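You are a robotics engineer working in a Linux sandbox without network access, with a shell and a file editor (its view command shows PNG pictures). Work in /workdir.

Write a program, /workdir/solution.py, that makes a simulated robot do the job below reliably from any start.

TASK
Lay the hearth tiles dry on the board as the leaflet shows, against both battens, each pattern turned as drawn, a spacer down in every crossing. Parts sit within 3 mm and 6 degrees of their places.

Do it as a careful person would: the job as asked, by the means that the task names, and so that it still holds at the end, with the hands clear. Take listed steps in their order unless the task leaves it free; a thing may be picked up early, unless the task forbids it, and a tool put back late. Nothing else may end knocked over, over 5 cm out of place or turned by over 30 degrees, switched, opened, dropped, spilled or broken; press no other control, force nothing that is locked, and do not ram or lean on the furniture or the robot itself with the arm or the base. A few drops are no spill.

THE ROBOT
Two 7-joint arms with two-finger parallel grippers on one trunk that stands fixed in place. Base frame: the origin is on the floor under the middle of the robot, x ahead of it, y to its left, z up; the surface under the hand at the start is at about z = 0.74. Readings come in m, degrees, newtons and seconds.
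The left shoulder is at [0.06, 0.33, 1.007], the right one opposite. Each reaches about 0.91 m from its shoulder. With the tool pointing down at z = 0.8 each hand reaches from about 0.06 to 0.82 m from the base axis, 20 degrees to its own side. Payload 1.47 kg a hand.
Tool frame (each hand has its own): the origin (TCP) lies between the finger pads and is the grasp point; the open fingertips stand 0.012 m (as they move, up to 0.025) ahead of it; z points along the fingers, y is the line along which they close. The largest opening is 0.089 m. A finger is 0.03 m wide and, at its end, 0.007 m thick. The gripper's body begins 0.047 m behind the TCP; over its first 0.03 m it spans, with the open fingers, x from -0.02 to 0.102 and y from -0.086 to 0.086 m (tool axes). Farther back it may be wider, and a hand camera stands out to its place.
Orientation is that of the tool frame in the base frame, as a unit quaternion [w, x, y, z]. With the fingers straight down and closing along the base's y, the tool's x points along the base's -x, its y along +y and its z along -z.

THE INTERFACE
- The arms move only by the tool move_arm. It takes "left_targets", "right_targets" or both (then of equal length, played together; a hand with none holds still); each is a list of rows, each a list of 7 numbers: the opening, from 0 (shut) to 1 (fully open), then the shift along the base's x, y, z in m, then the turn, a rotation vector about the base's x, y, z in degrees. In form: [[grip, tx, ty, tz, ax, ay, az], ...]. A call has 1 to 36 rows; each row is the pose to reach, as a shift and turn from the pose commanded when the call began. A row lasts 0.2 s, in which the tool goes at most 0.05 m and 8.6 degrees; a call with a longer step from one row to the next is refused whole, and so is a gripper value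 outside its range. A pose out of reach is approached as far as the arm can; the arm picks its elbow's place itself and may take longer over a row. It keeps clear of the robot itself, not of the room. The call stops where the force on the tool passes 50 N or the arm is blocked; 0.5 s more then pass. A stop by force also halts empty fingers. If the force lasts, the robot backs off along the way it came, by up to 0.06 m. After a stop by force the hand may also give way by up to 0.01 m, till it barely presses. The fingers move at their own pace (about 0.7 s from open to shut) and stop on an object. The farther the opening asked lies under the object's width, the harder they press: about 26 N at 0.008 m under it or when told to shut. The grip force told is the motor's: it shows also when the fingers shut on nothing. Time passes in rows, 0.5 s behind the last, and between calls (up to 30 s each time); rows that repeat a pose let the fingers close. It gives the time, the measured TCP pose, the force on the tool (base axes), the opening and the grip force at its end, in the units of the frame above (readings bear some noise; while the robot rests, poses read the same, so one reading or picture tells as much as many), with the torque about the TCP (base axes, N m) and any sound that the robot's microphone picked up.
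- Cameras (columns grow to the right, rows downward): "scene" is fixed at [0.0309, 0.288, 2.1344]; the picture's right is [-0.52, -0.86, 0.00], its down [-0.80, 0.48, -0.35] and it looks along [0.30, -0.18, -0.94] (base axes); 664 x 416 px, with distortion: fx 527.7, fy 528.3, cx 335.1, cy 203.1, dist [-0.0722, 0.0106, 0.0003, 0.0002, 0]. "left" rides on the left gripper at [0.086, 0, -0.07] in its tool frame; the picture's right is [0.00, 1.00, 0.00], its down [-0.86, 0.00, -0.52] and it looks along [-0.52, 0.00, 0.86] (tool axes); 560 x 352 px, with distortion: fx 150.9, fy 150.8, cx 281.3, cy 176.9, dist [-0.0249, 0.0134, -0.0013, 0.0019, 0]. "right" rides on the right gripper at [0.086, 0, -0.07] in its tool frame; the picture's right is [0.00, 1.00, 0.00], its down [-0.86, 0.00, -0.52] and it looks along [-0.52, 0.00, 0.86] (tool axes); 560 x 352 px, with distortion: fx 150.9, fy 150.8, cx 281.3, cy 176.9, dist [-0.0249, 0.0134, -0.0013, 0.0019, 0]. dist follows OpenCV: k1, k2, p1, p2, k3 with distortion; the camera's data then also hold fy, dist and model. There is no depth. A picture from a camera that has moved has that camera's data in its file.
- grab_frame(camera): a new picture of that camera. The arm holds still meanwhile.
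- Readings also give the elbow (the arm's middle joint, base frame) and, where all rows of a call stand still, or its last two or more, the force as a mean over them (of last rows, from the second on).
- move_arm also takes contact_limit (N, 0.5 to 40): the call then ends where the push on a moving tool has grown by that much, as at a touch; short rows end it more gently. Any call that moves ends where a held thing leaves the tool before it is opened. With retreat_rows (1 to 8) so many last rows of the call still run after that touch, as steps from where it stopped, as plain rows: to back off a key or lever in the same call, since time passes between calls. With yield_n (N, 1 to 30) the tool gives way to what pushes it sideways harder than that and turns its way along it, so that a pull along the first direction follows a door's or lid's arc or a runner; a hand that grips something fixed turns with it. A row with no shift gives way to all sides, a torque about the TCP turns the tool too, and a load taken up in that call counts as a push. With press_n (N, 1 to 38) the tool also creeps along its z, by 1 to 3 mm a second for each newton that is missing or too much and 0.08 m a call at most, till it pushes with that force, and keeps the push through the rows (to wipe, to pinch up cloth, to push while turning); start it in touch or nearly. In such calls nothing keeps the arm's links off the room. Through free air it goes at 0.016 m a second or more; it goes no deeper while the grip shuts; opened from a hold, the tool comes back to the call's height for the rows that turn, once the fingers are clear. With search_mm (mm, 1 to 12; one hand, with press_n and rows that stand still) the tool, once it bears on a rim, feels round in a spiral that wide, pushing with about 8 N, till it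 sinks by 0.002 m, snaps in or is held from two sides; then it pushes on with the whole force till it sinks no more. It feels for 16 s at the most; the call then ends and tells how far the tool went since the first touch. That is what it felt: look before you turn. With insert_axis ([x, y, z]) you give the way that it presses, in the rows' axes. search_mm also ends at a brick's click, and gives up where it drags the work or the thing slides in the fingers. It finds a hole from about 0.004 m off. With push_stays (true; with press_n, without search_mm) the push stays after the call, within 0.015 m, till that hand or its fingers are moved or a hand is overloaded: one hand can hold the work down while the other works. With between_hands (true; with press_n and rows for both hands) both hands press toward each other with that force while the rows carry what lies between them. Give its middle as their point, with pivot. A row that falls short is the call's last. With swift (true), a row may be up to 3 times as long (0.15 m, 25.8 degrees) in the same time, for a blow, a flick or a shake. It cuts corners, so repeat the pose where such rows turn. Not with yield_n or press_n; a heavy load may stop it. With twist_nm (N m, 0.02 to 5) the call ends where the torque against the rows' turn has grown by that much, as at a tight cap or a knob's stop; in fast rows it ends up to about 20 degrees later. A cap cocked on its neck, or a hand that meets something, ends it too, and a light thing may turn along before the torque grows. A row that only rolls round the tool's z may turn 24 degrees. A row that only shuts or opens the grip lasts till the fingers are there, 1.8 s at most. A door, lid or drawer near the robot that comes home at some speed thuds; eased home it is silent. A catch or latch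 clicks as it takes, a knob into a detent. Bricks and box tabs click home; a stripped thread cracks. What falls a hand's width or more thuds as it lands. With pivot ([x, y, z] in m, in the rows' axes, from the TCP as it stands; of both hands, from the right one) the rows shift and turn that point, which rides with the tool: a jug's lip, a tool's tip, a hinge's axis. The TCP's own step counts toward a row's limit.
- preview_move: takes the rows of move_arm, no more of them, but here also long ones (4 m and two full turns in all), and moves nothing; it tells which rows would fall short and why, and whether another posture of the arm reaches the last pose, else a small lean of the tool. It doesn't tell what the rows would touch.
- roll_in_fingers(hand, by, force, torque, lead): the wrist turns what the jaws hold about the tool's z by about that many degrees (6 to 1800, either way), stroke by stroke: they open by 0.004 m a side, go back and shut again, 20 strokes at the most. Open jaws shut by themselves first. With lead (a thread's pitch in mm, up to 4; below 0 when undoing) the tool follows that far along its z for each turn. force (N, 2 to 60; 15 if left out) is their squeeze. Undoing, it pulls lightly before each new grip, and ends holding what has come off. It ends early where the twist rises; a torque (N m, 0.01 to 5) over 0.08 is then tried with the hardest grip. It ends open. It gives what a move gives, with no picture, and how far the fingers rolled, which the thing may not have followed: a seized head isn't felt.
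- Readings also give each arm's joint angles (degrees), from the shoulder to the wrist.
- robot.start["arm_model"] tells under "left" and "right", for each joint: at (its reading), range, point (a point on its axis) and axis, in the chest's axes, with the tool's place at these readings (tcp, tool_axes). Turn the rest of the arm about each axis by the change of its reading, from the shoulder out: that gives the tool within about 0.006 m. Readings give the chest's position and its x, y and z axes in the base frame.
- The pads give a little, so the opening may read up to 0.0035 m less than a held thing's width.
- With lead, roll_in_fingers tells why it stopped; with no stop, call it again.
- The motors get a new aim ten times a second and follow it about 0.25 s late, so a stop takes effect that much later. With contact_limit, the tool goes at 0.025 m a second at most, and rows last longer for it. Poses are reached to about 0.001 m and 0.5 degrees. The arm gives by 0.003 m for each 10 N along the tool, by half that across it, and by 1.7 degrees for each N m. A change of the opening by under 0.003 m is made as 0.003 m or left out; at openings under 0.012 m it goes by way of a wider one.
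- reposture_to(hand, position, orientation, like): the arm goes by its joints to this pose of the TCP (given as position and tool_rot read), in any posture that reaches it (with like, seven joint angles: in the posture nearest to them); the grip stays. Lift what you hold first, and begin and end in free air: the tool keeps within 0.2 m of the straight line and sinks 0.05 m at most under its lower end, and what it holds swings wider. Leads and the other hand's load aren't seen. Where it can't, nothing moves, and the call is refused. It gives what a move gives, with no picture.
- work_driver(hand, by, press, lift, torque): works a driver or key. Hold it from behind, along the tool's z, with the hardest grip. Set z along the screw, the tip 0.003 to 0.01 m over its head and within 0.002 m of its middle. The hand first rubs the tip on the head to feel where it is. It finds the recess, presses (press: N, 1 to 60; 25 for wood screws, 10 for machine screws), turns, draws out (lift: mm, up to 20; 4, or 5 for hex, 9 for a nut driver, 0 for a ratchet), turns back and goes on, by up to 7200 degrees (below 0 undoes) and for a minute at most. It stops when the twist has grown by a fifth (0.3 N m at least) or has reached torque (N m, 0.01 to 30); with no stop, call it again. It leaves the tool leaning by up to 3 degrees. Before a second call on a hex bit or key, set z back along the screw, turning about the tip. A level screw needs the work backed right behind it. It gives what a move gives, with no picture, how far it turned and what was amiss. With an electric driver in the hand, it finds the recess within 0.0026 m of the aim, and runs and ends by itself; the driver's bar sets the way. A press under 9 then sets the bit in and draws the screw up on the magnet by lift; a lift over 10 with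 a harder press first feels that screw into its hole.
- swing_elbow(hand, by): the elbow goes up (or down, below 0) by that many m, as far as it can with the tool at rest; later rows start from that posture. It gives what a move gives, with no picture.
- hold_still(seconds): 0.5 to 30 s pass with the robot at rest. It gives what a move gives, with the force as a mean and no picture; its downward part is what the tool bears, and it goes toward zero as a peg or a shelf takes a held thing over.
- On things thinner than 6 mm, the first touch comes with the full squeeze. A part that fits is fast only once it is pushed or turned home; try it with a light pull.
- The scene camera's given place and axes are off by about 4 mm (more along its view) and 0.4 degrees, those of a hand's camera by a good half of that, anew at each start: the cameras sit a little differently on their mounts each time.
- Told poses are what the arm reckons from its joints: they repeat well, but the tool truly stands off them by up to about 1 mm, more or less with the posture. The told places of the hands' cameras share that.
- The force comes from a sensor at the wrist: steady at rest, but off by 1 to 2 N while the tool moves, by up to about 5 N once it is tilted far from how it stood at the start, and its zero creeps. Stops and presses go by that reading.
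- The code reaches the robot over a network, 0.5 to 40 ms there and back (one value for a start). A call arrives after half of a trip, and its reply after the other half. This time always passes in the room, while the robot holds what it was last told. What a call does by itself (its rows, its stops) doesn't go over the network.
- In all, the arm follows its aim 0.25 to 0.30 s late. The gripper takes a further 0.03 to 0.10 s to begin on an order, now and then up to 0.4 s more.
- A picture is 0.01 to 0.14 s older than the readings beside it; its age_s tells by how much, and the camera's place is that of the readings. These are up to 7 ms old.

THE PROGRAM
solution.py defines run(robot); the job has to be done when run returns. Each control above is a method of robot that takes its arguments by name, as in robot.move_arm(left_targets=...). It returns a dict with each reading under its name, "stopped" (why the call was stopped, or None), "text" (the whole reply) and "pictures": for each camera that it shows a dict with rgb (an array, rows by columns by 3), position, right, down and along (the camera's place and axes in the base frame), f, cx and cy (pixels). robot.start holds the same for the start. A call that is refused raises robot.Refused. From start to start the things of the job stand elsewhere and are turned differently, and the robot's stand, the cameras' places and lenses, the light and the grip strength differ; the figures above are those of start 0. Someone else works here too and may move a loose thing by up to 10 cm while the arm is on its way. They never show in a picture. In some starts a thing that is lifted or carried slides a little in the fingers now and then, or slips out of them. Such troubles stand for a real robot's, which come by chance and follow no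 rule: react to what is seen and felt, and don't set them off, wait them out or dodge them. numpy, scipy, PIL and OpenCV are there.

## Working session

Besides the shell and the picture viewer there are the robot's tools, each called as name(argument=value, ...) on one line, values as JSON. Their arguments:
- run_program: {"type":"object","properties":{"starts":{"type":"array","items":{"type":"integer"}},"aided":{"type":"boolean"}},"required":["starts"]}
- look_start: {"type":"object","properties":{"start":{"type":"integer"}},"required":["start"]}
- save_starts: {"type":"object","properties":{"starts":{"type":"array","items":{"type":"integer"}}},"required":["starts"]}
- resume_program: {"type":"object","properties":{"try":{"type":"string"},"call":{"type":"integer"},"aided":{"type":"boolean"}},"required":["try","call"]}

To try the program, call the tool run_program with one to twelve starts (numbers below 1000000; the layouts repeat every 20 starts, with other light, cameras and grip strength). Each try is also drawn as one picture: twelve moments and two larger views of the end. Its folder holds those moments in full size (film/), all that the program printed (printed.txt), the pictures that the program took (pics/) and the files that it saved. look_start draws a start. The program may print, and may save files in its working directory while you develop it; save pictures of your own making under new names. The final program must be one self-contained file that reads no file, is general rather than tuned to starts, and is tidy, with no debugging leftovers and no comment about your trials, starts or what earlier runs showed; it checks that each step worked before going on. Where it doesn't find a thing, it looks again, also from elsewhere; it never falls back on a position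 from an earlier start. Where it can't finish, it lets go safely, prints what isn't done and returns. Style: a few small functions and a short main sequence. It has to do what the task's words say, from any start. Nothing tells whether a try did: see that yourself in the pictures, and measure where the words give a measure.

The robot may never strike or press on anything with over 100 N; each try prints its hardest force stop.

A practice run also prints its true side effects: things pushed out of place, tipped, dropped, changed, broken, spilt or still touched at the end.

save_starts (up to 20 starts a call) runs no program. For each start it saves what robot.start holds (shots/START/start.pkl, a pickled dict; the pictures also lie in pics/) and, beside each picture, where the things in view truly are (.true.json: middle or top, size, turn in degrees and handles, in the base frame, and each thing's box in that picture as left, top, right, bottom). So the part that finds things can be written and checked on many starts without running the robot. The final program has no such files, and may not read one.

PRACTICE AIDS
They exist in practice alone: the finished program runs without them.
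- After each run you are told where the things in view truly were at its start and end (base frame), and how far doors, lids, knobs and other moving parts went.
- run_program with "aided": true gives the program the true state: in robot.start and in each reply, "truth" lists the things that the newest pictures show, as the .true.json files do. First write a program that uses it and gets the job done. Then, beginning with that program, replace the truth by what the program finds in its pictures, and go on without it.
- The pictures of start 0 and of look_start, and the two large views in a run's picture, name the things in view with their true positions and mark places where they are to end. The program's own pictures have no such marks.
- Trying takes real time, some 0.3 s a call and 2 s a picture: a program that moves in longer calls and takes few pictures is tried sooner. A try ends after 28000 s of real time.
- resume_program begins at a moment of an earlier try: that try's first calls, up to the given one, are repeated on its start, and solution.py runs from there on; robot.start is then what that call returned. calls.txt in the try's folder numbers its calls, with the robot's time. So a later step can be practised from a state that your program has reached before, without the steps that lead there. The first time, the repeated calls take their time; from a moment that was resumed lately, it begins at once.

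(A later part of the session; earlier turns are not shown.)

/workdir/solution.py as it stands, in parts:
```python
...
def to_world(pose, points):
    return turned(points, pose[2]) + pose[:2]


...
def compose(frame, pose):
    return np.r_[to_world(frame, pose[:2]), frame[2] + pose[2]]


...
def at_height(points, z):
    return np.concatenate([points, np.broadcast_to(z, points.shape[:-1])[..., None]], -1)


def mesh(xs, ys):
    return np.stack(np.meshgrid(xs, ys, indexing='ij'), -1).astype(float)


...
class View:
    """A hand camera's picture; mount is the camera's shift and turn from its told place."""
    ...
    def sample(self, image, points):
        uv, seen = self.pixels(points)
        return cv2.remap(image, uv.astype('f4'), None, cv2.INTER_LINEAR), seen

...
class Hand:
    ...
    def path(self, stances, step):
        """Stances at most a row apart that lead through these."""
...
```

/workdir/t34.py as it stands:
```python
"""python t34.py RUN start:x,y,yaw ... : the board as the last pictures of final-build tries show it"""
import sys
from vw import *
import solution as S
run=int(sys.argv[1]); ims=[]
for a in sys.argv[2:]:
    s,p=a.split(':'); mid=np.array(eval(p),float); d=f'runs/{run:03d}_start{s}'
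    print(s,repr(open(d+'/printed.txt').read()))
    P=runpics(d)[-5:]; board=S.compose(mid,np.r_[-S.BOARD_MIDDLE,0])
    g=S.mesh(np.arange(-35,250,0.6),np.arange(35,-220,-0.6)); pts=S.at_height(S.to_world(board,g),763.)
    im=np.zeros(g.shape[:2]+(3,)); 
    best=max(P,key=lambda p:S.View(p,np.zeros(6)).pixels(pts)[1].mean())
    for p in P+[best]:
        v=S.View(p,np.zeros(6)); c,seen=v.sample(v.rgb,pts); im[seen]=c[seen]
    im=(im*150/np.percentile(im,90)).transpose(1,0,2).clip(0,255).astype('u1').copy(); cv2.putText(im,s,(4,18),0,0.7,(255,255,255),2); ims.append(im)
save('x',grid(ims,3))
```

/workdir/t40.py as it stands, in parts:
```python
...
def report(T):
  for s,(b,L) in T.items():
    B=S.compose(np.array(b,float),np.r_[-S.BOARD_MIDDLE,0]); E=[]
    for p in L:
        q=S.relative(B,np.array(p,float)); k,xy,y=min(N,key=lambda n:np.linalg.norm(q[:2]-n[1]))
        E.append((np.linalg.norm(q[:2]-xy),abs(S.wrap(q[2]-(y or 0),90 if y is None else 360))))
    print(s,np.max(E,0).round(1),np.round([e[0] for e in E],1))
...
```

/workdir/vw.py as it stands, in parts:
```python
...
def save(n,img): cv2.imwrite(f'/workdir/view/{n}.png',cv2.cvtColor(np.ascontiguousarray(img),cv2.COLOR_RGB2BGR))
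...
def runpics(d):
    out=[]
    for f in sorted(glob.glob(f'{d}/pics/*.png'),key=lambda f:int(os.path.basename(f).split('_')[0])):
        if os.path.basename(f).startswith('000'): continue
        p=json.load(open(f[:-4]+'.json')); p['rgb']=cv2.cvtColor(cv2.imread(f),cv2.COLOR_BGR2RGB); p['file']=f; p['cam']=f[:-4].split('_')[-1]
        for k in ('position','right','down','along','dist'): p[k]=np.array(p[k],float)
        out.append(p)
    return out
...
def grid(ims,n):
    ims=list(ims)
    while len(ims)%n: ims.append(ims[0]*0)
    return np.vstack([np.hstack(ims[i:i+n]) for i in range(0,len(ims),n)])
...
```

View /workdir/runs/048_start89/film.png

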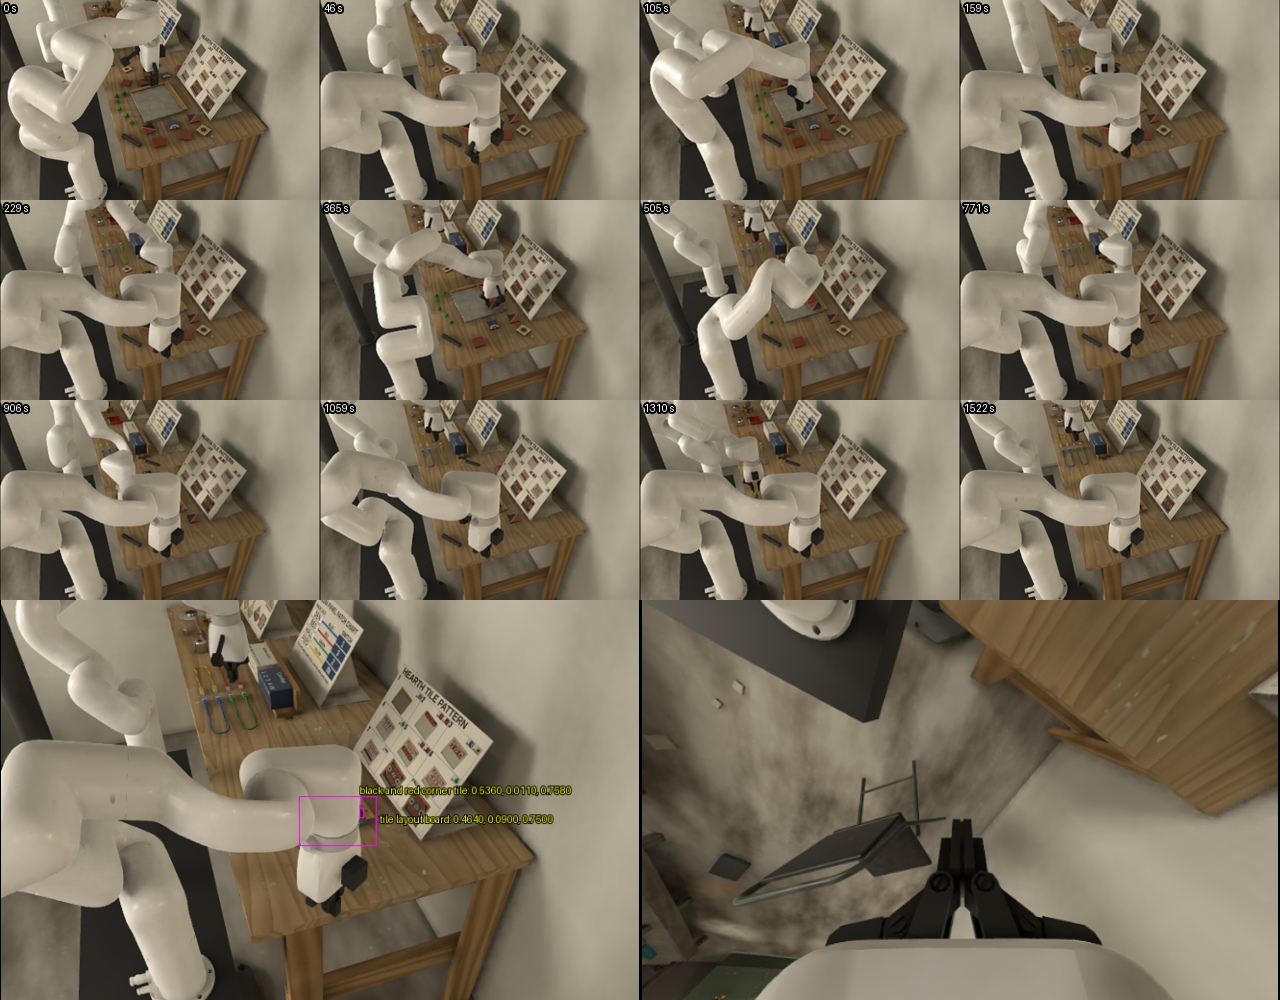

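run_program(starts=[90,92,93,94,95,96], aided=false)

```text
start 90: the program ran to its end; ended at 1858 s after 960 calls; force stops 0; side effects: none; picture: runs/049_start90/film.png
truly, at the start (base frame, m): tile layout board middle [0.463, -0.055, 0.75], turned 5.0 degrees; black and red corner tile middle [0.46, 0.215, 0.745], turned -88.0 degrees; plain red tile middle [0.314, 0.175, 0.745], turned -13.0 degrees; plain red tile middle [0.276, -0.293, 0.745], turned -122.0 degrees; black and red corner tile middle [0.373, -0.257, 0.745], turned 20.0 degrees; beige star tile middle [0.623, -0.33, 0.745], turned 81.0 degrees; blue half rosette tile middle [0.585, 0.157, 0.745], turned -97.0 degrees; blue half rosette tile middle [0.478, -0.228, 0.745], turned 0.0 degrees; beige star tile middle [0.356, 0.266, 0.745], turned -88.0 degrees; black and red corner tile middle [0.48, 0.131, 0.745], turned -15.0 degrees; plain red tile middle [0.607, 0.265, 0.745], turned 108.0 degrees; plain red tile middle [0.455, -0.374, 0.745], turned 3.0 degrees; black and red corner tile middle [0.577, -0.233, 0.745], turned -2.0 degrees; green tile spacer middle [0.396, 0.167, 0.753], turned 173.0 degrees; green tile spacer middle [0.269, 0.056, 0.753], turned -179.0 degrees; green tile spacer middle [0.277, 0.007, 0.753], turned 94.0 degrees
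truly, at the end (base frame, m): tile layout board middle [0.463, -0.055, 0.75], turned 5.0 degrees; black and red corner tile middle [0.542, 0.017, 0.758], turned -85.0 degrees; plain red tile middle [0.433, 0.008, 0.758], turned 4.0 degrees; plain red tile middle [0.44, -0.102, 0.758], turned -86.0 degrees; black and red corner tile middle [0.385, -0.106, 0.758], turned 95.0 degrees; blue half rosette tile middle [0.491, -0.042, 0.758], turned -175.0 degrees; blue half rosette tile middle [0.436, -0.046, 0.758], turned 4.0 degrees; beige star tile middle [0.546, -0.038, 0.758], turned -176.0 degrees; black and red corner tile middle [0.376, 0.004, 0.758], turned 5.0 degrees; plain red tile middle [0.496, -0.097, 0.758], turned 95.0 degrees; plain red tile middle [0.487, 0.012, 0.758], turned 95.0 degrees; black and red corner tile middle [0.551, -0.092, 0.758], turned -175.0 degrees; green tile spacer middle [0.462, -0.017, 0.768], turned -176.0 degrees; green tile spacer middle [0.517, -0.012, 0.768], turned -176.0 degrees; green tile spacer middle [0.406, -0.021, 0.768], turned 95.0 degrees; green tile spacer middle [0.521, -0.067, 0.768], turned -86.0 degrees
Not done: the spacer part at [  54. -109.] on the board is out of true.
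Not done: the spacer part at [ 109. -109.] on the board is out of true.

start 92: the program ran to its end; ended at 1293 s after 666 calls; force stops 0; side effects: none; picture: runs/049_start92/film.png
truly, at the start (base frame, m): tile layout board middle [0.527, -0.118, 0.75], turned -91.0 degrees; black and red corner tile middle [0.557, 0.248, 0.745], turned -44.0 degrees; plain red tile middle [0.384, 0.083, 0.745], turned -76.0 degrees; plain red tile middle [0.436, -0.418, 0.745], turned 75.0 degrees; black and red corner tile middle [0.429, -0.312, 0.745], turned -2.0 degrees; beige star tile middle [0.631, -0.414, 0.745], turned 122.0 degrees; blue half rosette tile middle [0.617, 0.06, 0.745], turned -82.0 degrees; blue half rosette tile middle [0.528, -0.314, 0.745], turned -5.0 degrees; beige star tile middle [0.379, 0.175, 0.745], turned -83.0 degrees; black and red corner tile middle [0.498, 0.092, 0.745], turned -7.0 degrees; plain red tile middle [0.648, 0.195, 0.745], turned 5.0 degrees; plain red tile middle [0.531, -0.419, 0.745], turned -61.0 degrees; black and red corner tile middle [0.61, -0.299, 0.745], turned -9.0 degrees; green tile spacer middle [0.309, 0.055, 0.753], turned -54.0 degrees; green tile spacer middle [0.336, 0.008, 0.753], turned -133.0 degrees; green tile spacer middle [0.321, -0.135, 0.753], turned -8.0 degrees
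truly, at the end (base frame, m): tile layout board middle [0.527, -0.118, 0.75], turned -91.0 degrees; black and red corner tile middle [0.485, -0.035, 0.758], turned -2.0 degrees; plain red tile middle [0.483, -0.09, 0.758], turned -92.0 degrees; plain red tile middle [0.592, -0.148, 0.758], turned 88.0 degrees; black and red corner tile middle [0.591, -0.203, 0.758], turned 178.0 degrees; beige star tile middle [0.535, -0.202, 0.758], turned 179.0 degrees; blue half rosette tile middle [0.536, -0.147, 0.758], turned 89.0 degrees; blue half rosette tile middle [0.538, -0.092, 0.758], turned -92.0 degrees; beige star tile middle [0.539, -0.037, 0.758], turned -91.0 degrees; black and red corner tile middle [0.595, -0.038, 0.758], turned -92.0 degrees; plain red tile middle [0.481, -0.145, 0.758], turned -2.0 degrees; plain red tile middle [0.593, -0.093, 0.758], turned -2.0 degrees; black and red corner tile middle [0.479, -0.201, 0.758], turned 89.0 degrees; green tile spacer middle [0.507, -0.174, 0.768], turned -92.0 degrees; green tile spacer middle [0.511, -0.063, 0.768], turned 178.0 degrees; green tile spacer middle [0.509, -0.118, 0.768], turned -2.0 degrees

start 93: the program ran to its end; ended at 1451 s after 744 calls; force stops 0; side effects: none; picture: runs/049_start93/film.png
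truly, at the start (base frame, m): tile layout board middle [0.465, 0.04, 0.75], turned -90.0 degrees; black and red corner tile middle [0.453, 0.302, 0.745], turned -94.0 degrees; plain red tile middle [0.367, 0.231, 0.745], turned -4.0 degrees; plain red tile middle [0.352, -0.23, 0.745], turned 47.0 degrees; black and red corner tile middle [0.378, -0.14, 0.745], turned 11.0 degrees; beige star tile middle [0.571, -0.249, 0.745], turned 72.0 degrees; blue half rosette tile middle [0.581, 0.218, 0.745], turned -73.0 degrees; blue half rosette tile middle [0.453, -0.141, 0.745], turned -176.0 degrees; beige star tile middle [0.428, 0.399, 0.745], turned -153.0 degrees; black and red corner tile middle [0.472, 0.219, 0.745], turned -91.0 degrees; plain red tile middle [0.63, 0.332, 0.745], turned 21.0 degrees; plain red tile middle [0.464, -0.237, 0.745], turned -34.0 degrees; black and red corner tile middle [0.55, -0.168, 0.745], turned -163.0 degrees; green tile spacer middle [0.273, 0.161, 0.753], turned -79.0 degrees; green tile spacer middle [0.302, 0.076, 0.753], turned -114.0 degrees; green tile spacer middle [0.3, 0.006, 0.753], turned 153.0 degrees
truly, at the end (base frame, m): tile layout board middle [0.465, 0.04, 0.75], turned -90.0 degrees; black and red corner tile middle [0.421, 0.122, 0.758], turned 0.0 degrees; plain red tile middle [0.531, 0.067, 0.758], turned 0.0 degrees; plain red tile middle [0.421, 0.067, 0.758], turned 90.0 degrees; black and red corner tile middle [0.421, -0.043, 0.758], turned 90.0 degrees; beige star tile middle [0.476, -0.043, 0.758], turned 90.0 degrees; blue half rosette tile middle [0.476, 0.067, 0.758], turned -90.0 degrees; blue half rosette tile middle [0.476, 0.012, 0.758], turned 91.0 degrees; beige star tile middle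 [0.476, 0.122, 0.758], turned 180.0 degrees; black and red corner tile middle [0.531, 0.122, 0.758], turned -90.0 degrees; plain red tile middle [0.421, 0.012, 0.758], turned 0.0 degrees; plain red tile middle [0.531, 0.013, 0.758], turned 0.0 degrees; black and red corner tile middle [0.531, -0.042, 0.758], turned 180.0 degrees; green tile spacer middle [0.448, 0.094, 0.768], turned -90.0 degrees; green tile spacer middle [0.503, 0.094, 0.768], turned -90.0 degrees; green tile spacer middle [0.504, 0.04, 0.768], turned -180.0 degrees

start 94: the program ran to its end; ended at 1305 s after 649 calls; force stops 0; side effects: none; picture: runs/049_start94/film.png
truly, at the start (base frame, m): tile layout board middle [0.565, -0.06, 0.75], turned -90.0 degrees; black and red corner tile middle [0.532, 0.265, 0.745], turned 95.0 degrees; plain red tile middle [0.453, 0.148, 0.745], turned 48.0 degrees; plain red tile middle [0.433, -0.354, 0.745], turned 3.0 degrees; black and red corner tile middle [0.446, -0.257, 0.745], turned -161.0 degrees; beige star tile middle [0.691, -0.347, 0.745], turned -23.0 degrees; blue half rosette tile middle [0.653, 0.131, 0.745], turned 30.0 degrees; blue half rosette tile middle [0.6, -0.239, 0.745], turned 93.0 degrees; beige star tile middle [0.447, 0.246, 0.745], turned -2.0 degrees; black and red corner tile middle [0.556, 0.13, 0.745], turned -66.0 degrees; plain red tile middle [0.616, 0.215, 0.745], turned -165.0 degrees; plain red tile middle [0.551, -0.362, 0.745], turned -11.0 degrees; black and red corner tile middle [0.692, -0.245, 0.745], turned 142.0 degrees; green tile spacer middle [0.396, 0.028, 0.753], turned 90.0 degrees; green tile spacer middle [0.376, 0.091, 0.753], turned -85.0 degrees; green tile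 spacer middle [0.391, -0.041, 0.753], turned -93.0 degrees
truly, at the end (base frame, m): tile layout board middle [0.565, -0.06, 0.75], turned -90.0 degrees; black and red corner tile middle [0.52, 0.022, 0.758], turned 0.0 degrees; plain red tile middle [0.52, -0.034, 0.758], turned 0.0 degrees; plain red tile middle [0.631, -0.089, 0.758], turned 0.0 degrees; black and red corner tile middle [0.521, -0.144, 0.758], turned 90.0 degrees; beige star tile middle [0.576, -0.144, 0.758], turned 0.0 degrees; blue half rosette tile middle [0.576, -0.089, 0.758], turned 90.0 degrees; blue half rosette tile middle [0.576, -0.034, 0.758], turned -90.0 degrees; beige star tile middle [0.576, 0.022, 0.758], turned 0.0 degrees; black and red corner tile middle [0.631, 0.022, 0.758], turned -90.0 degrees; plain red tile middle [0.52, -0.089, 0.758], turned -179.0 degrees; plain red tile middle [0.631, -0.034, 0.758], turned 0.0 degrees; black and red corner tile middle [0.631, -0.144, 0.758], turned -180.0 degrees; green tile spacer middle [0.603, -0.007, 0.768], turned 90.0 degrees; green tile spacer middle [0.548, -0.116, 0.768], turned -90.0 degrees; green tile spacer middle [0.548, -0.006, 0.768], turned -90.0 degrees

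start 95: the program ran to its end; ended at 1345 s after 676 calls; force stops 0; side effects: none; picture: runs/049_start95/film.png
truly, at the start (base frame, m): tile layout board middle [0.564, -0.006, 0.75], turned -92.0 degrees; black and red corner tile middle [0.63, 0.373, 0.745], turned 14.0 degrees; plain red tile middle [0.437, 0.178, 0.745], turned 31.0 degrees; plain red tile middle [0.523, -0.294, 0.745], turned 154.0 degrees; black and red corner tile middle [0.462, -0.202, 0.745], turned -10.0 degrees; beige star tile middle [0.749, -0.292, 0.745], turned -14.0 degrees; blue half rosette tile middle [0.691, 0.18, 0.745], turned -111.0 degrees; blue half rosette tile middle [0.571, -0.189, 0.745], turned 162.0 degrees; beige star tile middle [0.46, 0.275, 0.745], turned -26.0 degrees; black and red corner tile middle [0.529, 0.173, 0.745], turned -88.0 degrees; plain red tile middle [0.595, 0.292, 0.745], turned 110.0 degrees; plain red tile middle [0.666, -0.305, 0.745], turned -4.0 degrees; black and red corner tile middle [0.654, -0.218, 0.745], turned 21.0 degrees; green tile spacer middle [0.415, 0.116, 0.753], turned 3.0 degrees; green tile spacer middle [0.41, -0.018, 0.753], turned -118.0 degrees; green tile spacer middle [0.344, 0.07, 0.753], turned 30.0 degrees
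truly, at the end (base frame, m): tile layout board middle [0.565, -0.006, 0.75], turned -92.0 degrees; black and red corner tile middle [0.517, -0.089, 0.758], turned 88.0 degrees; plain red tile middle [0.631, 0.018, 0.758], turned -2.0 degrees; plain red tile middle [0.629, -0.037, 0.758], turned 178.0 degrees; black and red corner tile middle [0.523, 0.077, 0.758], turned -2.0 degrees; beige star tile middle [0.572, -0.09, 0.758], turned -2.0 degrees; blue half rosette tile middle [0.574, -0.035, 0.758], turned 88.0 degrees; blue half rosette tile middle [0.577, 0.02, 0.758], turned -92.0 degrees; beige star tile middle [0.578, 0.075, 0.758], turned -1.0 degrees; black and red corner tile middle [0.633, 0.073, 0.758], turned -92.0 degrees; plain red tile middle [0.521, 0.021, 0.758], turned 88.0 degrees; plain red tile middle [0.519, -0.033, 0.758], turned -2.0 degrees; black and red corner tile middle [0.628, -0.092, 0.758], turned 178.0 degrees; green tile spacer middle [0.605, 0.046, 0.768], turned -2.0 degrees; green tile spacer middle [0.603, -0.009, 0.768], turned -92.0 degrees; green tile spacer middle [0.547, -0.007, 0.768], turned -2.0 degrees

start 96: the program ran to its end; ended at 1260 s after 638 calls; force stops 0; side effects: none; picture: runs/049_start96/film.png
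truly, at the start (base frame, m): tile layout board middle [0.635, 0.052, 0.75], turned -91.0 degrees; black and red corner tile middle [0.587, 0.414, 0.745], turned -73.0 degrees; plain red tile middle [0.524, 0.236, 0.745], turned 0.0 degrees; plain red tile middle [0.534, -0.254, 0.745], turned -51.0 degrees; black and red corner tile middle [0.54, -0.168, 0.745], turned 4.0 degrees; beige star tile middle [0.742, -0.222, 0.745], turned 173.0 degrees; blue half rosette tile middle [0.725, 0.269, 0.745], turned 117.0 degrees; blue half rosette tile middle [0.621, -0.146, 0.745], turned -2.0 degrees; beige star tile middle [0.497, 0.324, 0.745], turned 122.0 degrees; black and red corner tile middle [0.611, 0.255, 0.745], turned -131.0 degrees; plain red tile middle [0.717, 0.408, 0.745], turned -63.0 degrees; plain red tile middle [0.618, -0.237, 0.745], turned -76.0 degrees; black and red corner tile middle [0.721, -0.123, 0.745], turned -3.0 degrees; green tile spacer middle [0.391, 0.101, 0.753], turned 57.0 degrees; green tile spacer middle [0.4, 0.057, 0.753], turned -98.0 degrees; green tile spacer middle [0.466, 0.041, 0.753], turned -78.0 degrees
truly, at the end (base frame, m): tile layout board middle [0.635, 0.052, 0.75], turned -91.0 degrees; black and red corner tile middle [0.592, 0.135, 0.758], turned -2.0 degrees; plain red tile middle [0.702, 0.077, 0.758], turned -1.0 degrees; plain red tile middle [0.59, 0.025, 0.758], turned -2.0 degrees; black and red corner tile middle [0.699, -0.034, 0.758], turned 178.0 degrees; beige star tile middle [0.643, -0.032, 0.758], turned 179.0 degrees; blue half rosette tile middle [0.646, 0.078, 0.758], turned -91.0 degrees; blue half rosette tile middle [0.645, 0.023, 0.758], turned 88.0 degrees; beige star tile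 middle [0.648, 0.134, 0.758], turned 88.0 degrees; black and red corner tile middle [0.703, 0.132, 0.758], turned -91.0 degrees; plain red tile middle [0.701, 0.021, 0.758], turned -92.0 degrees; plain red tile middle [0.591, 0.08, 0.758], turned -91.0 degrees; black and red corner tile middle [0.588, -0.03, 0.758], turned 89.0 degrees; green tile spacer middle [0.618, 0.051, 0.768], turned 88.0 degrees; green tile spacer middle [0.62, 0.107, 0.768], turned -91.0 degrees; green tile spacer middle [0.675, 0.105, 0.768], turned -92.0 degrees
```

```bash
cd /workdir && python t34.py 49 90:463,-55,5 92:527,-118,-91 93:465,40,-90 94:565,-60,-90 95:565,-6,-92 96:635,52,-91
cat > t41.py <<'E'
from t40 import report
report({90:((463,-55,5),[(542,17,-85),(433,8,4),(440,-102,-86),(385,-106,95),(491,-42,-175),(436,-46,4),(546,-38,-176),(376,4,5),(496,-97,95),(487,12,95),(551,-92,-175),(462,-17,-176),(517,-12,-176),(406,-21,95),(521,-67,-86)]),
92:((527,-118,-91),[(485,-35,-2),(483,-90,-92),(592,-148,88),(591,-203,178),(535,-202,179),(536,-147,89),(538,-92,-92),(539,-37,-91),(595,-38,-92),(481,-145,-2),(593,-93,-2),(479,-201,89),(507,-174,-92),(511,-63,178),(509,-118,-2)]),
93:((465,40,-90),[(421,122,0),(531,67,0),(421,67,90),(421,-43,90),(476,-43,90),(476,67,-90),(476,12,91),(476,122,180),(531,122,-90),(421,12,0),(531,13,0),(531,-42,180),(448,94,-90),(503,94,-90),(504,40,-180)]),
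94:((565,-60,-90),[(520,22,0),(520,-34,0),(631,-89,0),(521,-144,90),(576,-144,0),(576,-89,90),(576,-34,-90),(576,22,0),(631,22,-90),(520,-89,-179),(631,-34,0),(631,-144,-180),(603,-7,90),(548,-116,-90),(548,-6,-90)]),
95:((565,-6,-92),[(517,-89,88),(631,18,-2),(629,-37,178),(523,77,-2),(572,-90,-2),(574,-35,88),(577,20,-92),(578,75,-1),(633,73,-92),(521,21,88),(519,-33,-2),(628,-92,178),(605,46,-2),(603,-9,-92),(547,-7,-2)]),
96:((635,52,-91),[(592,135,-2),(702,77,-1),(590,25,-2),(699,-34,178),(643,-32,179),(646,78,-91),(645,23,88),(648,134,88),(703,132,-91),(701,21,-92),(591,80,-91),(588,-30,89),(618,51,88),(620,107,-91),(675,105,-92)])})
E
python t41.py; ls runs/049_start90/pics | tail -40; cat vw.py
```

```text
90 'Not done: the spacer part at [  54. -109.] on the board is out of true.\nNot done: the spacer part at [ 109. -109.] on the board is out of true.\n'
92 ''
93 ''
94 ''
95 ''
96 ''
90 [2.7 1. ] [2.3 2.7 0.8 0.1 1.1 0.9 1.7 0.6 1.4 2.2 1.5 1.9 2.1 0.8 1.3]
92 [2.7 1. ] [0.6 0.5 1.  1.  1.8 1.7 0.9 0.9 1.  1.5 1.  2.7 2.7 0.5 1.5]
93 [1. 1.] [0.  0.  0.  0.  0.  0.  0.  0.  0.  0.  1.  1.  0.7 0.7 0.7]
94 [1.6 1. ] [1.  1.4 1.  1.  1.  1.  1.  0.  0.  1.4 1.  1.  1.6 0.7 0.7]
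95 [1.9 1. ] [1.9 1.1 1.2 1.  1.3 1.2 0.6 1.  1.  1.8 1.2 0.7 1.2 1.2 1.8]
96 [1.9 1. ] [0.5 1.  0.6 1.9 1.8 0.9 1.  0.6 1.  1.9 0.5 1.6 0.9 0.6 1. ]
948_right.json
948_right.png
954_right.json
954_right.png
956_right.json
956_right.png
962_right.json
962_right.png
968_right.json
968_right.png
970_right.json
970_right.png
972_right.json
972_right.png
974_right.json
974_right.png
976_right.json
976_right.png
978_right.json
978_right.png
980_right.json
980_right.png
982_right.json
982_right.png
984_right.json
984_right.png
986_right.json
986_right.png
988_right.json
988_right.png
990_right.json
990_right.png
993_right.json
993_right.png
995_right.json
995_right.png
997_right.json
997_right.png
999_right.json
999_right.png
import pickle, cv2, numpy as np, sys
def load(s): return pickle.load(open(f'/workdir/shots/{s}/start.pkl','rb'))
def save(n,img): cv2.imwrite(f'/workdir/view/{n}.png',cv2.cvtColor(np.ascontiguousarray(img),cv2.COLOR_RGB2BGR))
import json
def truth(s):
    th={}
    for c in ['scene','left','right']:
        for t in json.load(open(f'/workdir/shots/{s}/pics/000_{c}.true.json'))['things']:
            th[(t['name'],tuple(t['centre']))]=t
    return list(th.values())
import glob, os
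def runpics(d):
    out=[]
    for f in sorted(glob.glob(f'{d}/pics/*.png'),key=lambda f:int(os.path.basename(f).split('_')[0])):
        if os.path.basename(f).startswith('000'): continue
        p=json.load(open(f[:-4]+'.json')); p['rgb']=cv2.cvtColor(cv2.imread(f),cv2.COLOR_BGR2RGB); p['file']=f; p['cam']=f[:-4].split('_')[-1]
        for k in ('position','right','down','along','dist'): p[k]=np.array(p[k],float)
        out.append(p)
    return out
def dataset(s):
    d=[x for x in sorted(glob.glob(f'/workdir/runs/*_start{s}')) if os.path.exists(x+'/log.json')][0]
    L=json.load(open(d+'/log.json')); P=runpics(d)
    for p,(h,l) in zip(P,L['log']): p['label']=l
    return P,L['truth']
def grid(ims,n):
    ims=list(ims)
    while len(ims)%n: ims.append(ims[0]*0)
    return np.vstack([np.hstack(ims[i:i+n]) for i in range(0,len(ims),n)])
def records(run):
    d=glob.glob(f'/workdir/runs/{run:03d}_*') if isinstance(run,int) else [run]
    R=[r for f in sorted(glob.glob(d[0]+'/records*.pkl')) for r in pickle.load(open(f,'rb'))]
    for r in R:
        if r['picture']['rgb'].ndim<3: r['picture']['rgb']=cv2.imdecode(r['picture']['rgb'],1)
    return R
def rview(r):
    import solution as S
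    return S.View(r['picture'],r['mount'],r['rise'])
def up(im,k=2): return cv2.resize(im,None,fx=k,fy=k,interpolation=cv2.INTER_CUBIC)
def rec(run,s): return records(f'/workdir/runs/{run:03d}_start{s}')
def boardview(r,z=763.,step=0.4,lo=(-35,-220),hi=(250,35)):
    import solution as S
    v=rview(r); g=S.mesh(np.arange(lo[0],hi[0],step),np.arange(hi[1],lo[1],-step))
    im,seen=v.sample(v.rgb,S.at_height(S.to_world(r['board'],g),z))
    return (im*seen[...,None]).transpose(1,0,2).clip(0,255).astype('u1').copy()
def rsite(r):
    import solution as S
    site=S.Site.__new__(S.Site); site.hand=type("H",(),dict(board=r["board"],name=r["hand"]))(); site.laid=[S.Part(*p) for p in r['laid']]; site.loose=[S.Part(*p) for p in r.get('loose',[])]; site.landed=None
    return site
```

View /workdir/view/x.png

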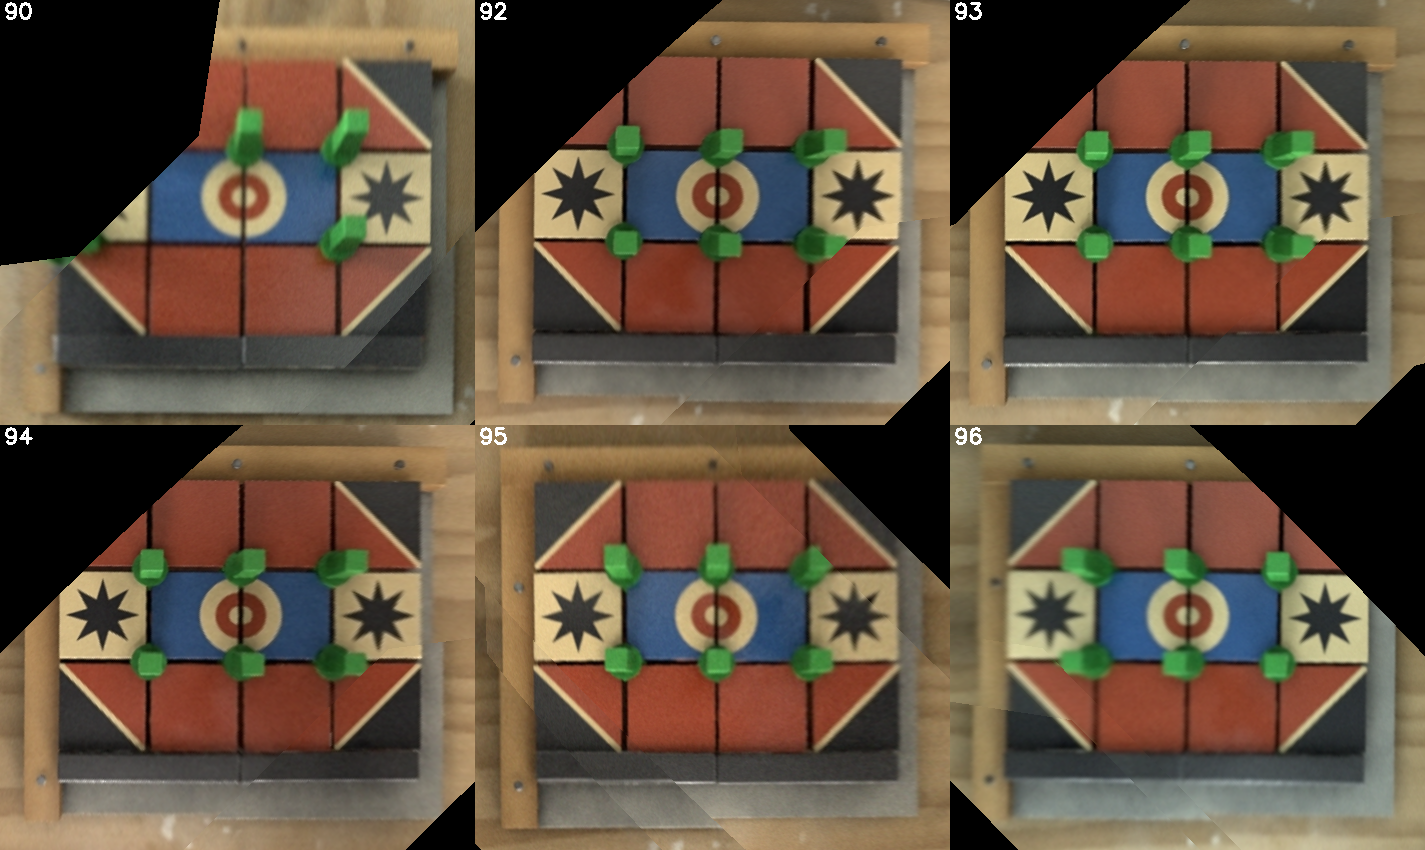

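```bash
cd /workdir && ls runs/049_start90/pics/*.png | wc -l; cat > t42.py <<'E'
import sys
from vw import *
import solution as S
d=sys.argv[1]; mid=np.array(eval(sys.argv[2]),float); lo,hi,k=map(int,sys.argv[3:6])
P=[p for p in runpics(d) if lo<=int(os.path.basename(p['file']).split('_')[0])<=hi][::k]
board=S.compose(mid,np.r_[-S.BOARD_MIDDLE,0]); ims=[]
g=S.mesh(np.arange(-60,280,1.25),np.arange(50,-250,-1.25)); pts=S.at_height(S.to_world(board,g),763.)
for p in P:
    v=S.View(p,np.zeros(6)); c,seen=v.sample(v.rgb,pts); im=(c*seen[...,None]).transpose(1,0,2)
    im=(im*1.2).clip(0,255).astype('u1').copy(); cv2.putText(im,os.path.basename(p['file'])[:-4],(4,18),0,0.6,(255,255,255),2); ims.append(im)
save('x',grid(ims,7))
E
python t42.py runs/049_start90 463,-55,5 560 1000 4
```

```text
194
```

View /workdir/view/x.png

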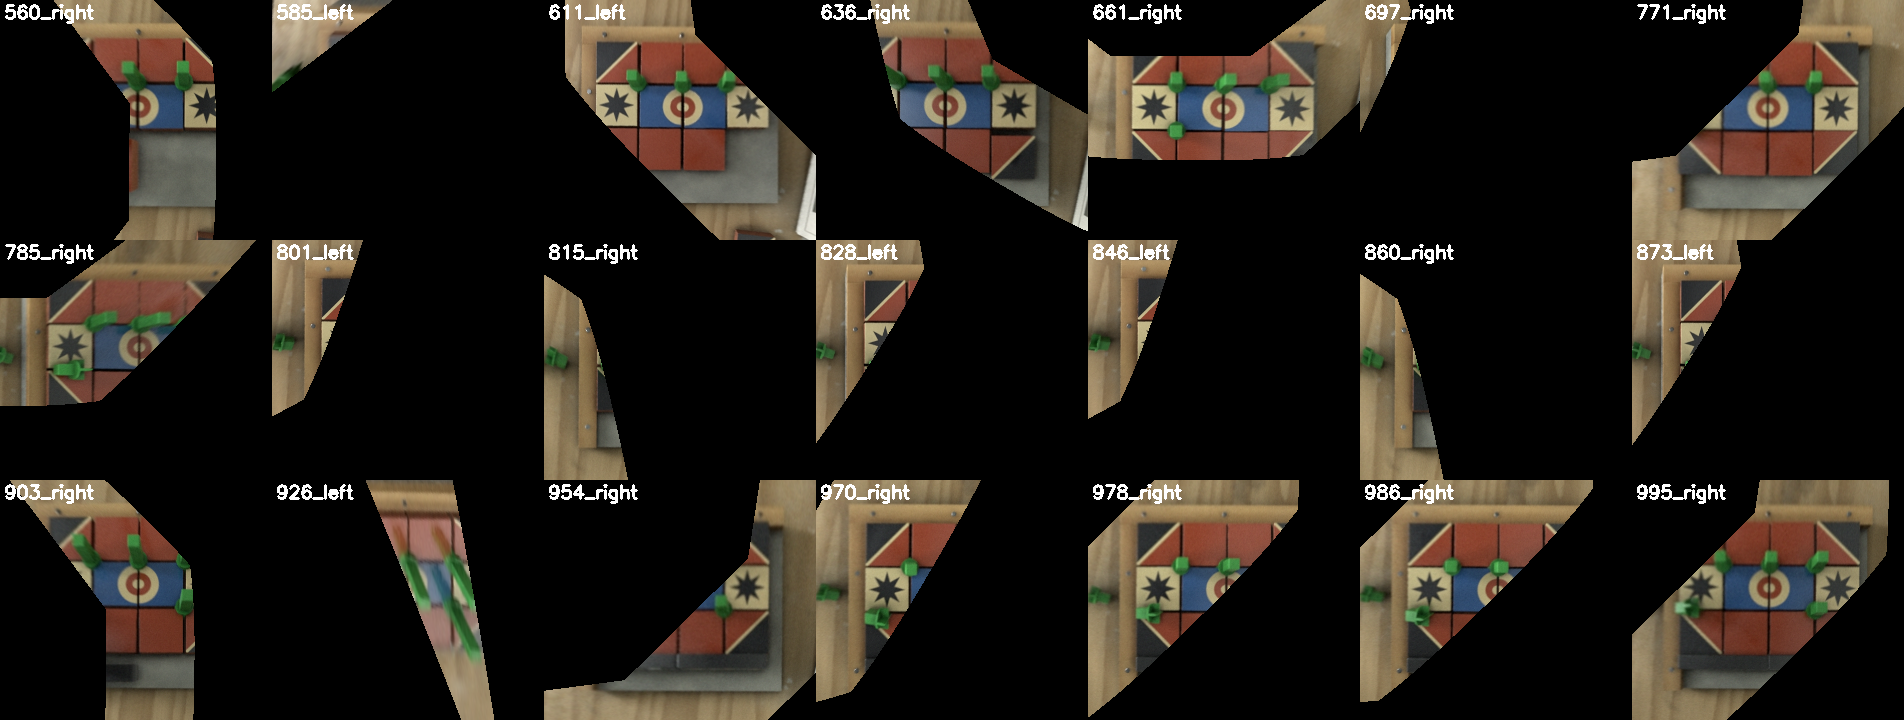

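```bash
cd /workdir && python t42.py runs/049_start90 463,-55,5 650 800 1; awk '$1>=615 && $1<=760' runs/049_start90/calls.txt | awk '{printf "%s:%s:%s ", $1,$2,substr($4,1,4)}'; echo; ls runs/049_start90/film; cat src/z_debug.py; cat lg.sh; sh build.sh
```

```text
615:1236.9:move 616:1238.3:move 617:1239.9:move 618:1241.2:move 619:1243.0:move 620:1244.3:move 621:1246.0:move 622:1247.3:move 623:1249.0:move 624:1250.6:move 625:1252.2:move 626:1253.6:move 627:1255.2:move 628:1256.5:move 629:1260.1:move 630:1261.5:move 631:1262.4:move 632:1263.8:move 633:1263.8:grab 634:1265.4:move 635:1270.2:move 636:1271.2:move 637:1274.8:move 638:1274.8:grab 639:1277.2:move 640:1280.1:move 641:1281.5:move 642:1285.8:move 643:1287.2:move 644:1287.2:grab 645:1289.4:move 646:1290.8:move 647:1292.7:move 648:1294.2:move 649:1296.3:move 650:1297.8:move 651:1299.7:move 652:1301.3:move 653:1303.3:move 654:1304.8:move 655:1306.9:move 656:1308.4:move 657:1310.5:move 658:1312.0:move 659:1313.8:move 660:1315.4:move 661:1317.2:move 662:1318.8:move 663:1320.6:move 664:1322.2:move 665:1324.0:move 666:1325.5:move 667:1327.2:move 668:1328.7:move 669:1330.5:move 670:1332.1:move 671:1333.9:move 672:1335.5:move 673:1337.5:move 674:1339.0:move 675:1340.9:move 676:1342.4:move 677:1344.1:move 678:1345.6:move 679:1347.5:move 680:1349.1:move 681:1350.9:move 682:1352.5:move 683:1354.3:move 684:1355.9:move 685:1357.7:move 686:1359.3:move 687:1361.0:move 688:1362.5:move 689:1364.3:move 690:1366.1:move 691:1367.8:move 692:1369.5:move 693:1371.3:move 694:1372.8:move 695:1374.9:move 696:1379.0:move 697:1385.7:move 698:1387.0:move 699:1388.0:move 700:1389.8:move 701:1389.8:grab 702:1392.0:move 703:1398.8:move 704:1399.7:move 705:1401.1:move 706:1402.4:move 707:1404.0:move 708:1404.0:grab 709:1405.8:move 710:1405.8:grab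 711:1407.5:move 712:1407.5:grab 713:1411.0:move 714:1417.8:move 715:1418.7:move 716:1420.1:move 717:1421.4:move 718:1422.4:move 719:1424.2:move 720:1424.2:grab 721:1426.3:move 722:1426.4:grab 723:1428.0:move 724:1428.0:grab 725:1433.7:move 726:1435.4:move 727:1436.3:move 728:1438.1:move 729:1438.1:grab 730:1440.1:move 731:1440.1:grab 732:1441.7:move 733:1441.7:grab 734:1448.0:move 735:1450.0:repo 736:1455.8:move 737:1457.7:move 738:1458.6:move 739:1460.2:move 740:1460.2:grab 741:1462.6:move 742:1462.6:grab 743:1464.6:move 744:1464.6:grab 745:1470.3:move 746:1471.2:repo 747:1476.2:move 748:1477.8:move 749:1478.8:move 750:1480.6:move 751:1480.6:grab 752:1482.6:move 753:1482.6:grab 754:1484.3:move 755:1484.4:grab 756:1490.5:move 757:1491.6:repo 758:1497.4:move 759:1499.2:move 760:1500.2:move 
00_0s.png
01_54s.png
02_108s.png
03_183s.png
04_288s.png
05_453s.png
06_631s.png
07_824s.png
08_1017s.png
09_1254s.png
10_1548s.png
11_1858s.png


import sys
np.set_printoptions(precision=2, suppress=True, linewidth=200)
COUNT = [0]
def log(*a):
    print(f'[{COUNT[0]}]', *[f'{x:.2f}' if isinstance(x, (float, np.floating)) else x for x in a], file=open('log.txt', 'a'))
MISFIT = [0]; SLIPPED = [False]
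TALL = [None]
def debug_keep(tall): TALL[0] = tall
def debug_survey(site, plan):
    tall = TALL[0]
    img = np.clip(128 + plan.tones[..., [0, 2, 1]] * [200, 110, -200], 0, 255).astype('u1')
    img[tall] //= 2
    img = np.ascontiguousarray(img)
    for part in site.loose:
        pts = (to_world(part.pose, np.array(KINDS[part.kind].half) * [[1, 1], [1, -1], [-1, -1], [-1, 1]]) - FIELD[0]) / plan.step
        cv2.polylines(img, [pts[:, ::-1].astype('i4')], True, (255, 255, 0))
    for pose, half, top in site.fixtures:
        cv2.polylines(img, [((to_world(pose, half * [[1, 1], [1, -1], [-1, -1], [-1, 1]]) - FIELD[0]) / plan.step)[:, ::-1].astype('i4')], True, (255, 0, 0))
    cv2.imwrite(f'survey{COUNT[0]}.png', img[::-1, ::-1, ::-1])
    log('survey', site.board, {k: sum(p.kind == k for p in site.loose) for k in KINDS}, [(np.round(p[:2] - h - to_world(site.board, BOARD_MIDDLE)), 2 * h) for p, h, t in site.fixtures])
def debug_end(site):
    for y in (-50, 50):
        record(site, site.look(site.hand, to_world(site.board, BOARD_MIDDLE + (0, y)), site.board[2] + 90, 930), 'end', None, None, None)
def debug_view(hand, label):
    hand.view(); log('  pic', label)
RECORDS = []; LAST = [None]
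def record(site, view, label, kind, pose, place):
    import pickle
    h = site.hand
    pic = {k: v for k, v in view.picture.items()}; pic['rgb'] = cv2.imencode('.png', pic['rgb'])[1]
    RECORDS.append(dict(call=COUNT[0], label=label, kind=kind, pose=None if pose is None else np.array(pose), place=None if place is None else np.array(place), board=site.board.copy(), mount=h.mount.copy(), rise=h.rise, hand=h.name,
        joints=list(h.joints), stance=h.stance, position=h.position.copy(), opening=h.opening, hands={k.name: (k.mount, k.rise, k.board) for k in site.hands}, vacant=list(site.spots), picture=pic, truth=LAST[0], laid=[tuple(p) for p in site.laid], loose=[tuple(p) for p in site.loose]))
KEY = {'red': 'plain', 'corner': 'black and', 'spacer': 'spacer', 'blue': 'blue', 'star': 'star', 'strip': 'strip'}
def true_near(spot, kind):
    T = [t for t in LAST[0] or [] if KEY[kind] in t['name'] and np.linalg.norm(np.array(t['centre'][:2]) * 1000 - spot) < 60]
    return [([round(1000 * c) for c in t['centre']], t['yaw'], t.get('tilt')) for t in T]
def true_error(site, kind, place):
    T = LAST[0] or []
    B = [t for t in T if 'board' in t['name']]
    if not B: return ''
    mid = np.array(B[0]['centre'][:2]) * 1000
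    E = [place[:2] - (turned(np.array(t['centre'][:2]) * 1000 - mid, -site.board[2]) + BOARD_MIDDLE) for t in T if t is not B[0]]
    e = min(E, key=np.linalg.norm, default=np.array([99, 99]))
    return f'true {e.round(1)}' if np.linalg.norm(e) < 20 else ''
def dump():
    import pickle
    for i in range(0, len(RECORDS), 80): pickle.dump(RECORDS[i:i + 80], open(f'records{i:04d}.pkl', 'wb'))
class Spy:
    def __init__(s, robot): s.r = robot; s.start = robot.start; s.Refused = robot.Refused
    def __getattr__(s, name):
        f = getattr(s.r, name)
        def g(**kw):
            COUNT[0] += 1
            r = f(**kw)
            if name == 'grab_frame': LAST[0] = r.get('truth')
            if r.get('stopped') and not kw.get('contact_limit'): log('STOP', r['stopped'][:110])
            if r.get('stopped') and 'changed by as much' not in str(r['stopped']) and kw.get('contact_limit'): log('STOP', r['stopped'])
            if r.get('stopped') and 'left the tool' in str(r['stopped']): SLIPPED[0] = True
            if 'sound' in r['text'] or 'heard' in r['text']: log('SOUND', [l for l in r['text'].split('\n') if 'sound' in l or 'heard' in l])
            return r
        return g
_run = run
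def run(robot):
    try:
        _run(Spy(robot))
    finally:
        dump()

DROPS = False
for f in runs/$1_start*/log.txt; do echo "== $f"; grep -v "find_board\|choice\|crossing \[\|residuals\|insert 0 (0, 0) 9\|insert 0 (0, 0) 10" $f | grep -v "^\[[0-9]*\] \(corner\|red\|star\|blue\|spacer\|strip\) " | cut -c1-${2:-200}; cat $(dirname $f)/printed.txt; done
```

View /workdir/view/x.png

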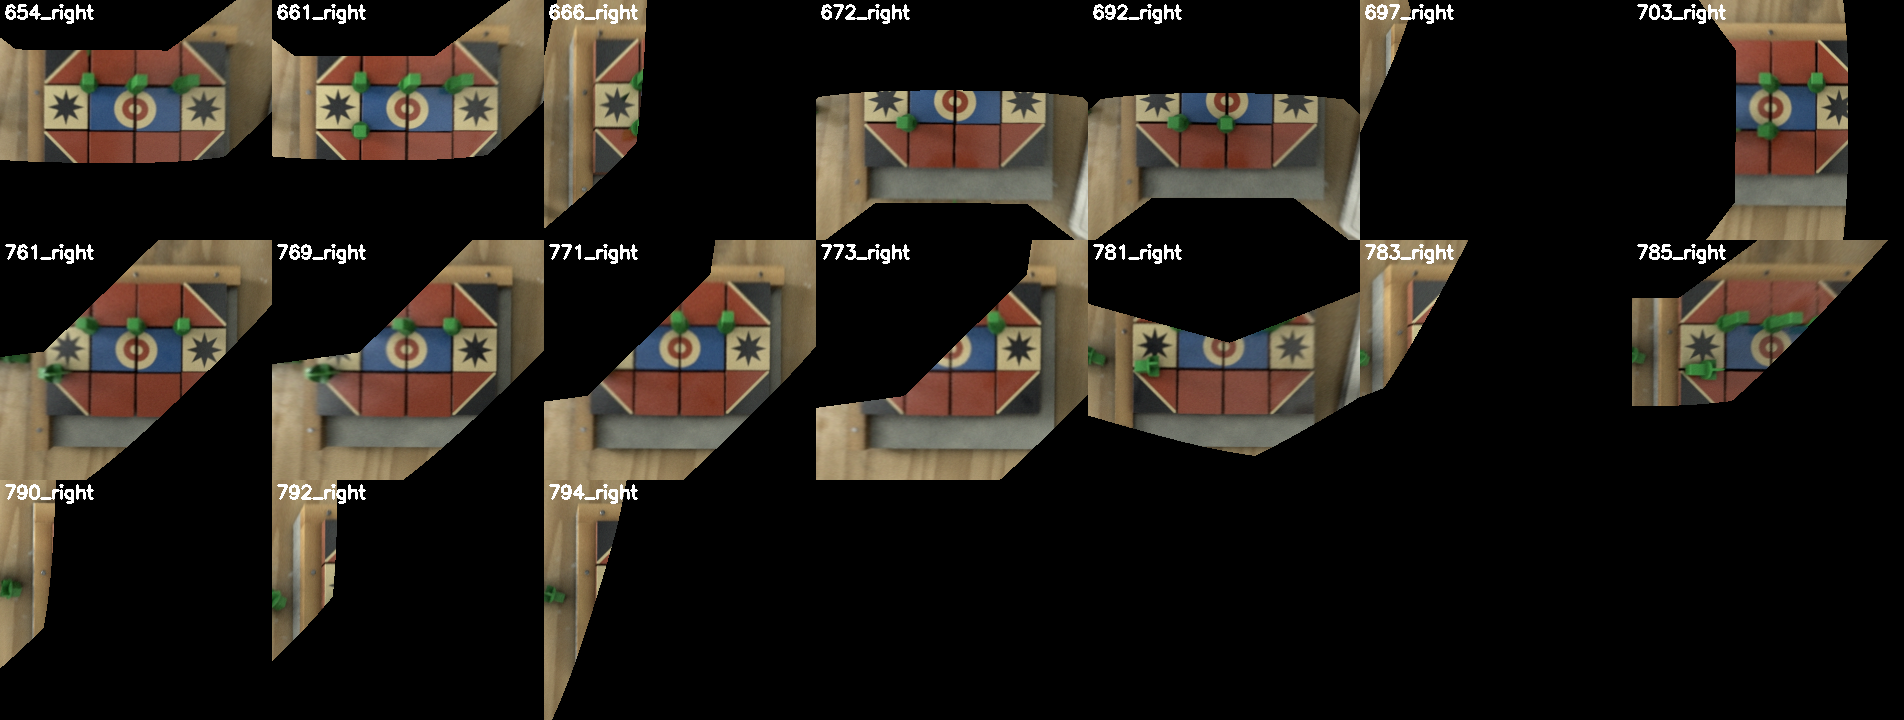

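run_program(starts=[90], aided=false)

```text
start 90: the program ran to its end; ended at 1421 s after 744 calls; force stops 0; side effects: none; picture: runs/050_start90/film.png
truly, at the start (base frame, m): tile layout board middle [0.463, -0.055, 0.75], turned 5.0 degrees; black and red corner tile middle [0.46, 0.215, 0.745], turned -88.0 degrees; plain red tile middle [0.314, 0.175, 0.745], turned -13.0 degrees; plain red tile middle [0.276, -0.293, 0.745], turned -122.0 degrees; black and red corner tile middle [0.373, -0.257, 0.745], turned 20.0 degrees; beige star tile middle [0.623, -0.33, 0.745], turned 81.0 degrees; blue half rosette tile middle [0.585, 0.157, 0.745], turned -97.0 degrees; blue half rosette tile middle [0.478, -0.228, 0.745], turned 0.0 degrees; beige star tile middle [0.356, 0.266, 0.745], turned -88.0 degrees; black and red corner tile middle [0.48, 0.131, 0.745], turned -15.0 degrees; plain red tile middle [0.607, 0.265, 0.745], turned 108.0 degrees; plain red tile middle [0.455, -0.374, 0.745], turned 3.0 degrees; black and red corner tile middle [0.577, -0.233, 0.745], turned -2.0 degrees; green tile spacer middle [0.396, 0.167, 0.753], turned 173.0 degrees; green tile spacer middle [0.269, 0.056, 0.753], turned -179.0 degrees; green tile spacer middle [0.277, 0.007, 0.753], turned 94.0 degrees
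truly, at the end (base frame, m): tile layout board middle [0.463, -0.055, 0.75], turned 5.0 degrees; black and red corner tile middle [0.542, 0.017, 0.758], turned -85.0 degrees; plain red tile middle [0.432, 0.008, 0.758], turned 5.0 degrees; plain red tile middle [0.495, -0.097, 0.758], turned -85.0 degrees; black and red corner tile middle [0.385, -0.106, 0.758], turned 95.0 degrees; beige star tile middle [0.381, -0.051, 0.758], turned 94.0 degrees; blue half rosette tile middle [0.491, -0.042, 0.758], turned -176.0 degrees; blue half rosette tile middle [0.436, -0.047, 0.758], turned 5.0 degrees; beige star tile middle [0.546, -0.038, 0.758], turned -175.0 degrees; black and red corner tile middle [0.377, 0.004, 0.758], turned 4.0 degrees; plain red tile middle [0.487, 0.013, 0.758], turned 95.0 degrees; plain red tile middle [0.44, -0.101, 0.758], turned 5.0 degrees; black and red corner tile middle [0.55, -0.092, 0.758], turned -175.0 degrees; green tile spacer middle [0.462, -0.017, 0.768], turned -176.0 degrees; green tile spacer middle [0.517, -0.012, 0.768], turned -176.0 degrees; green tile spacer middle [0.406, -0.021, 0.768], turned 94.0 degrees
```

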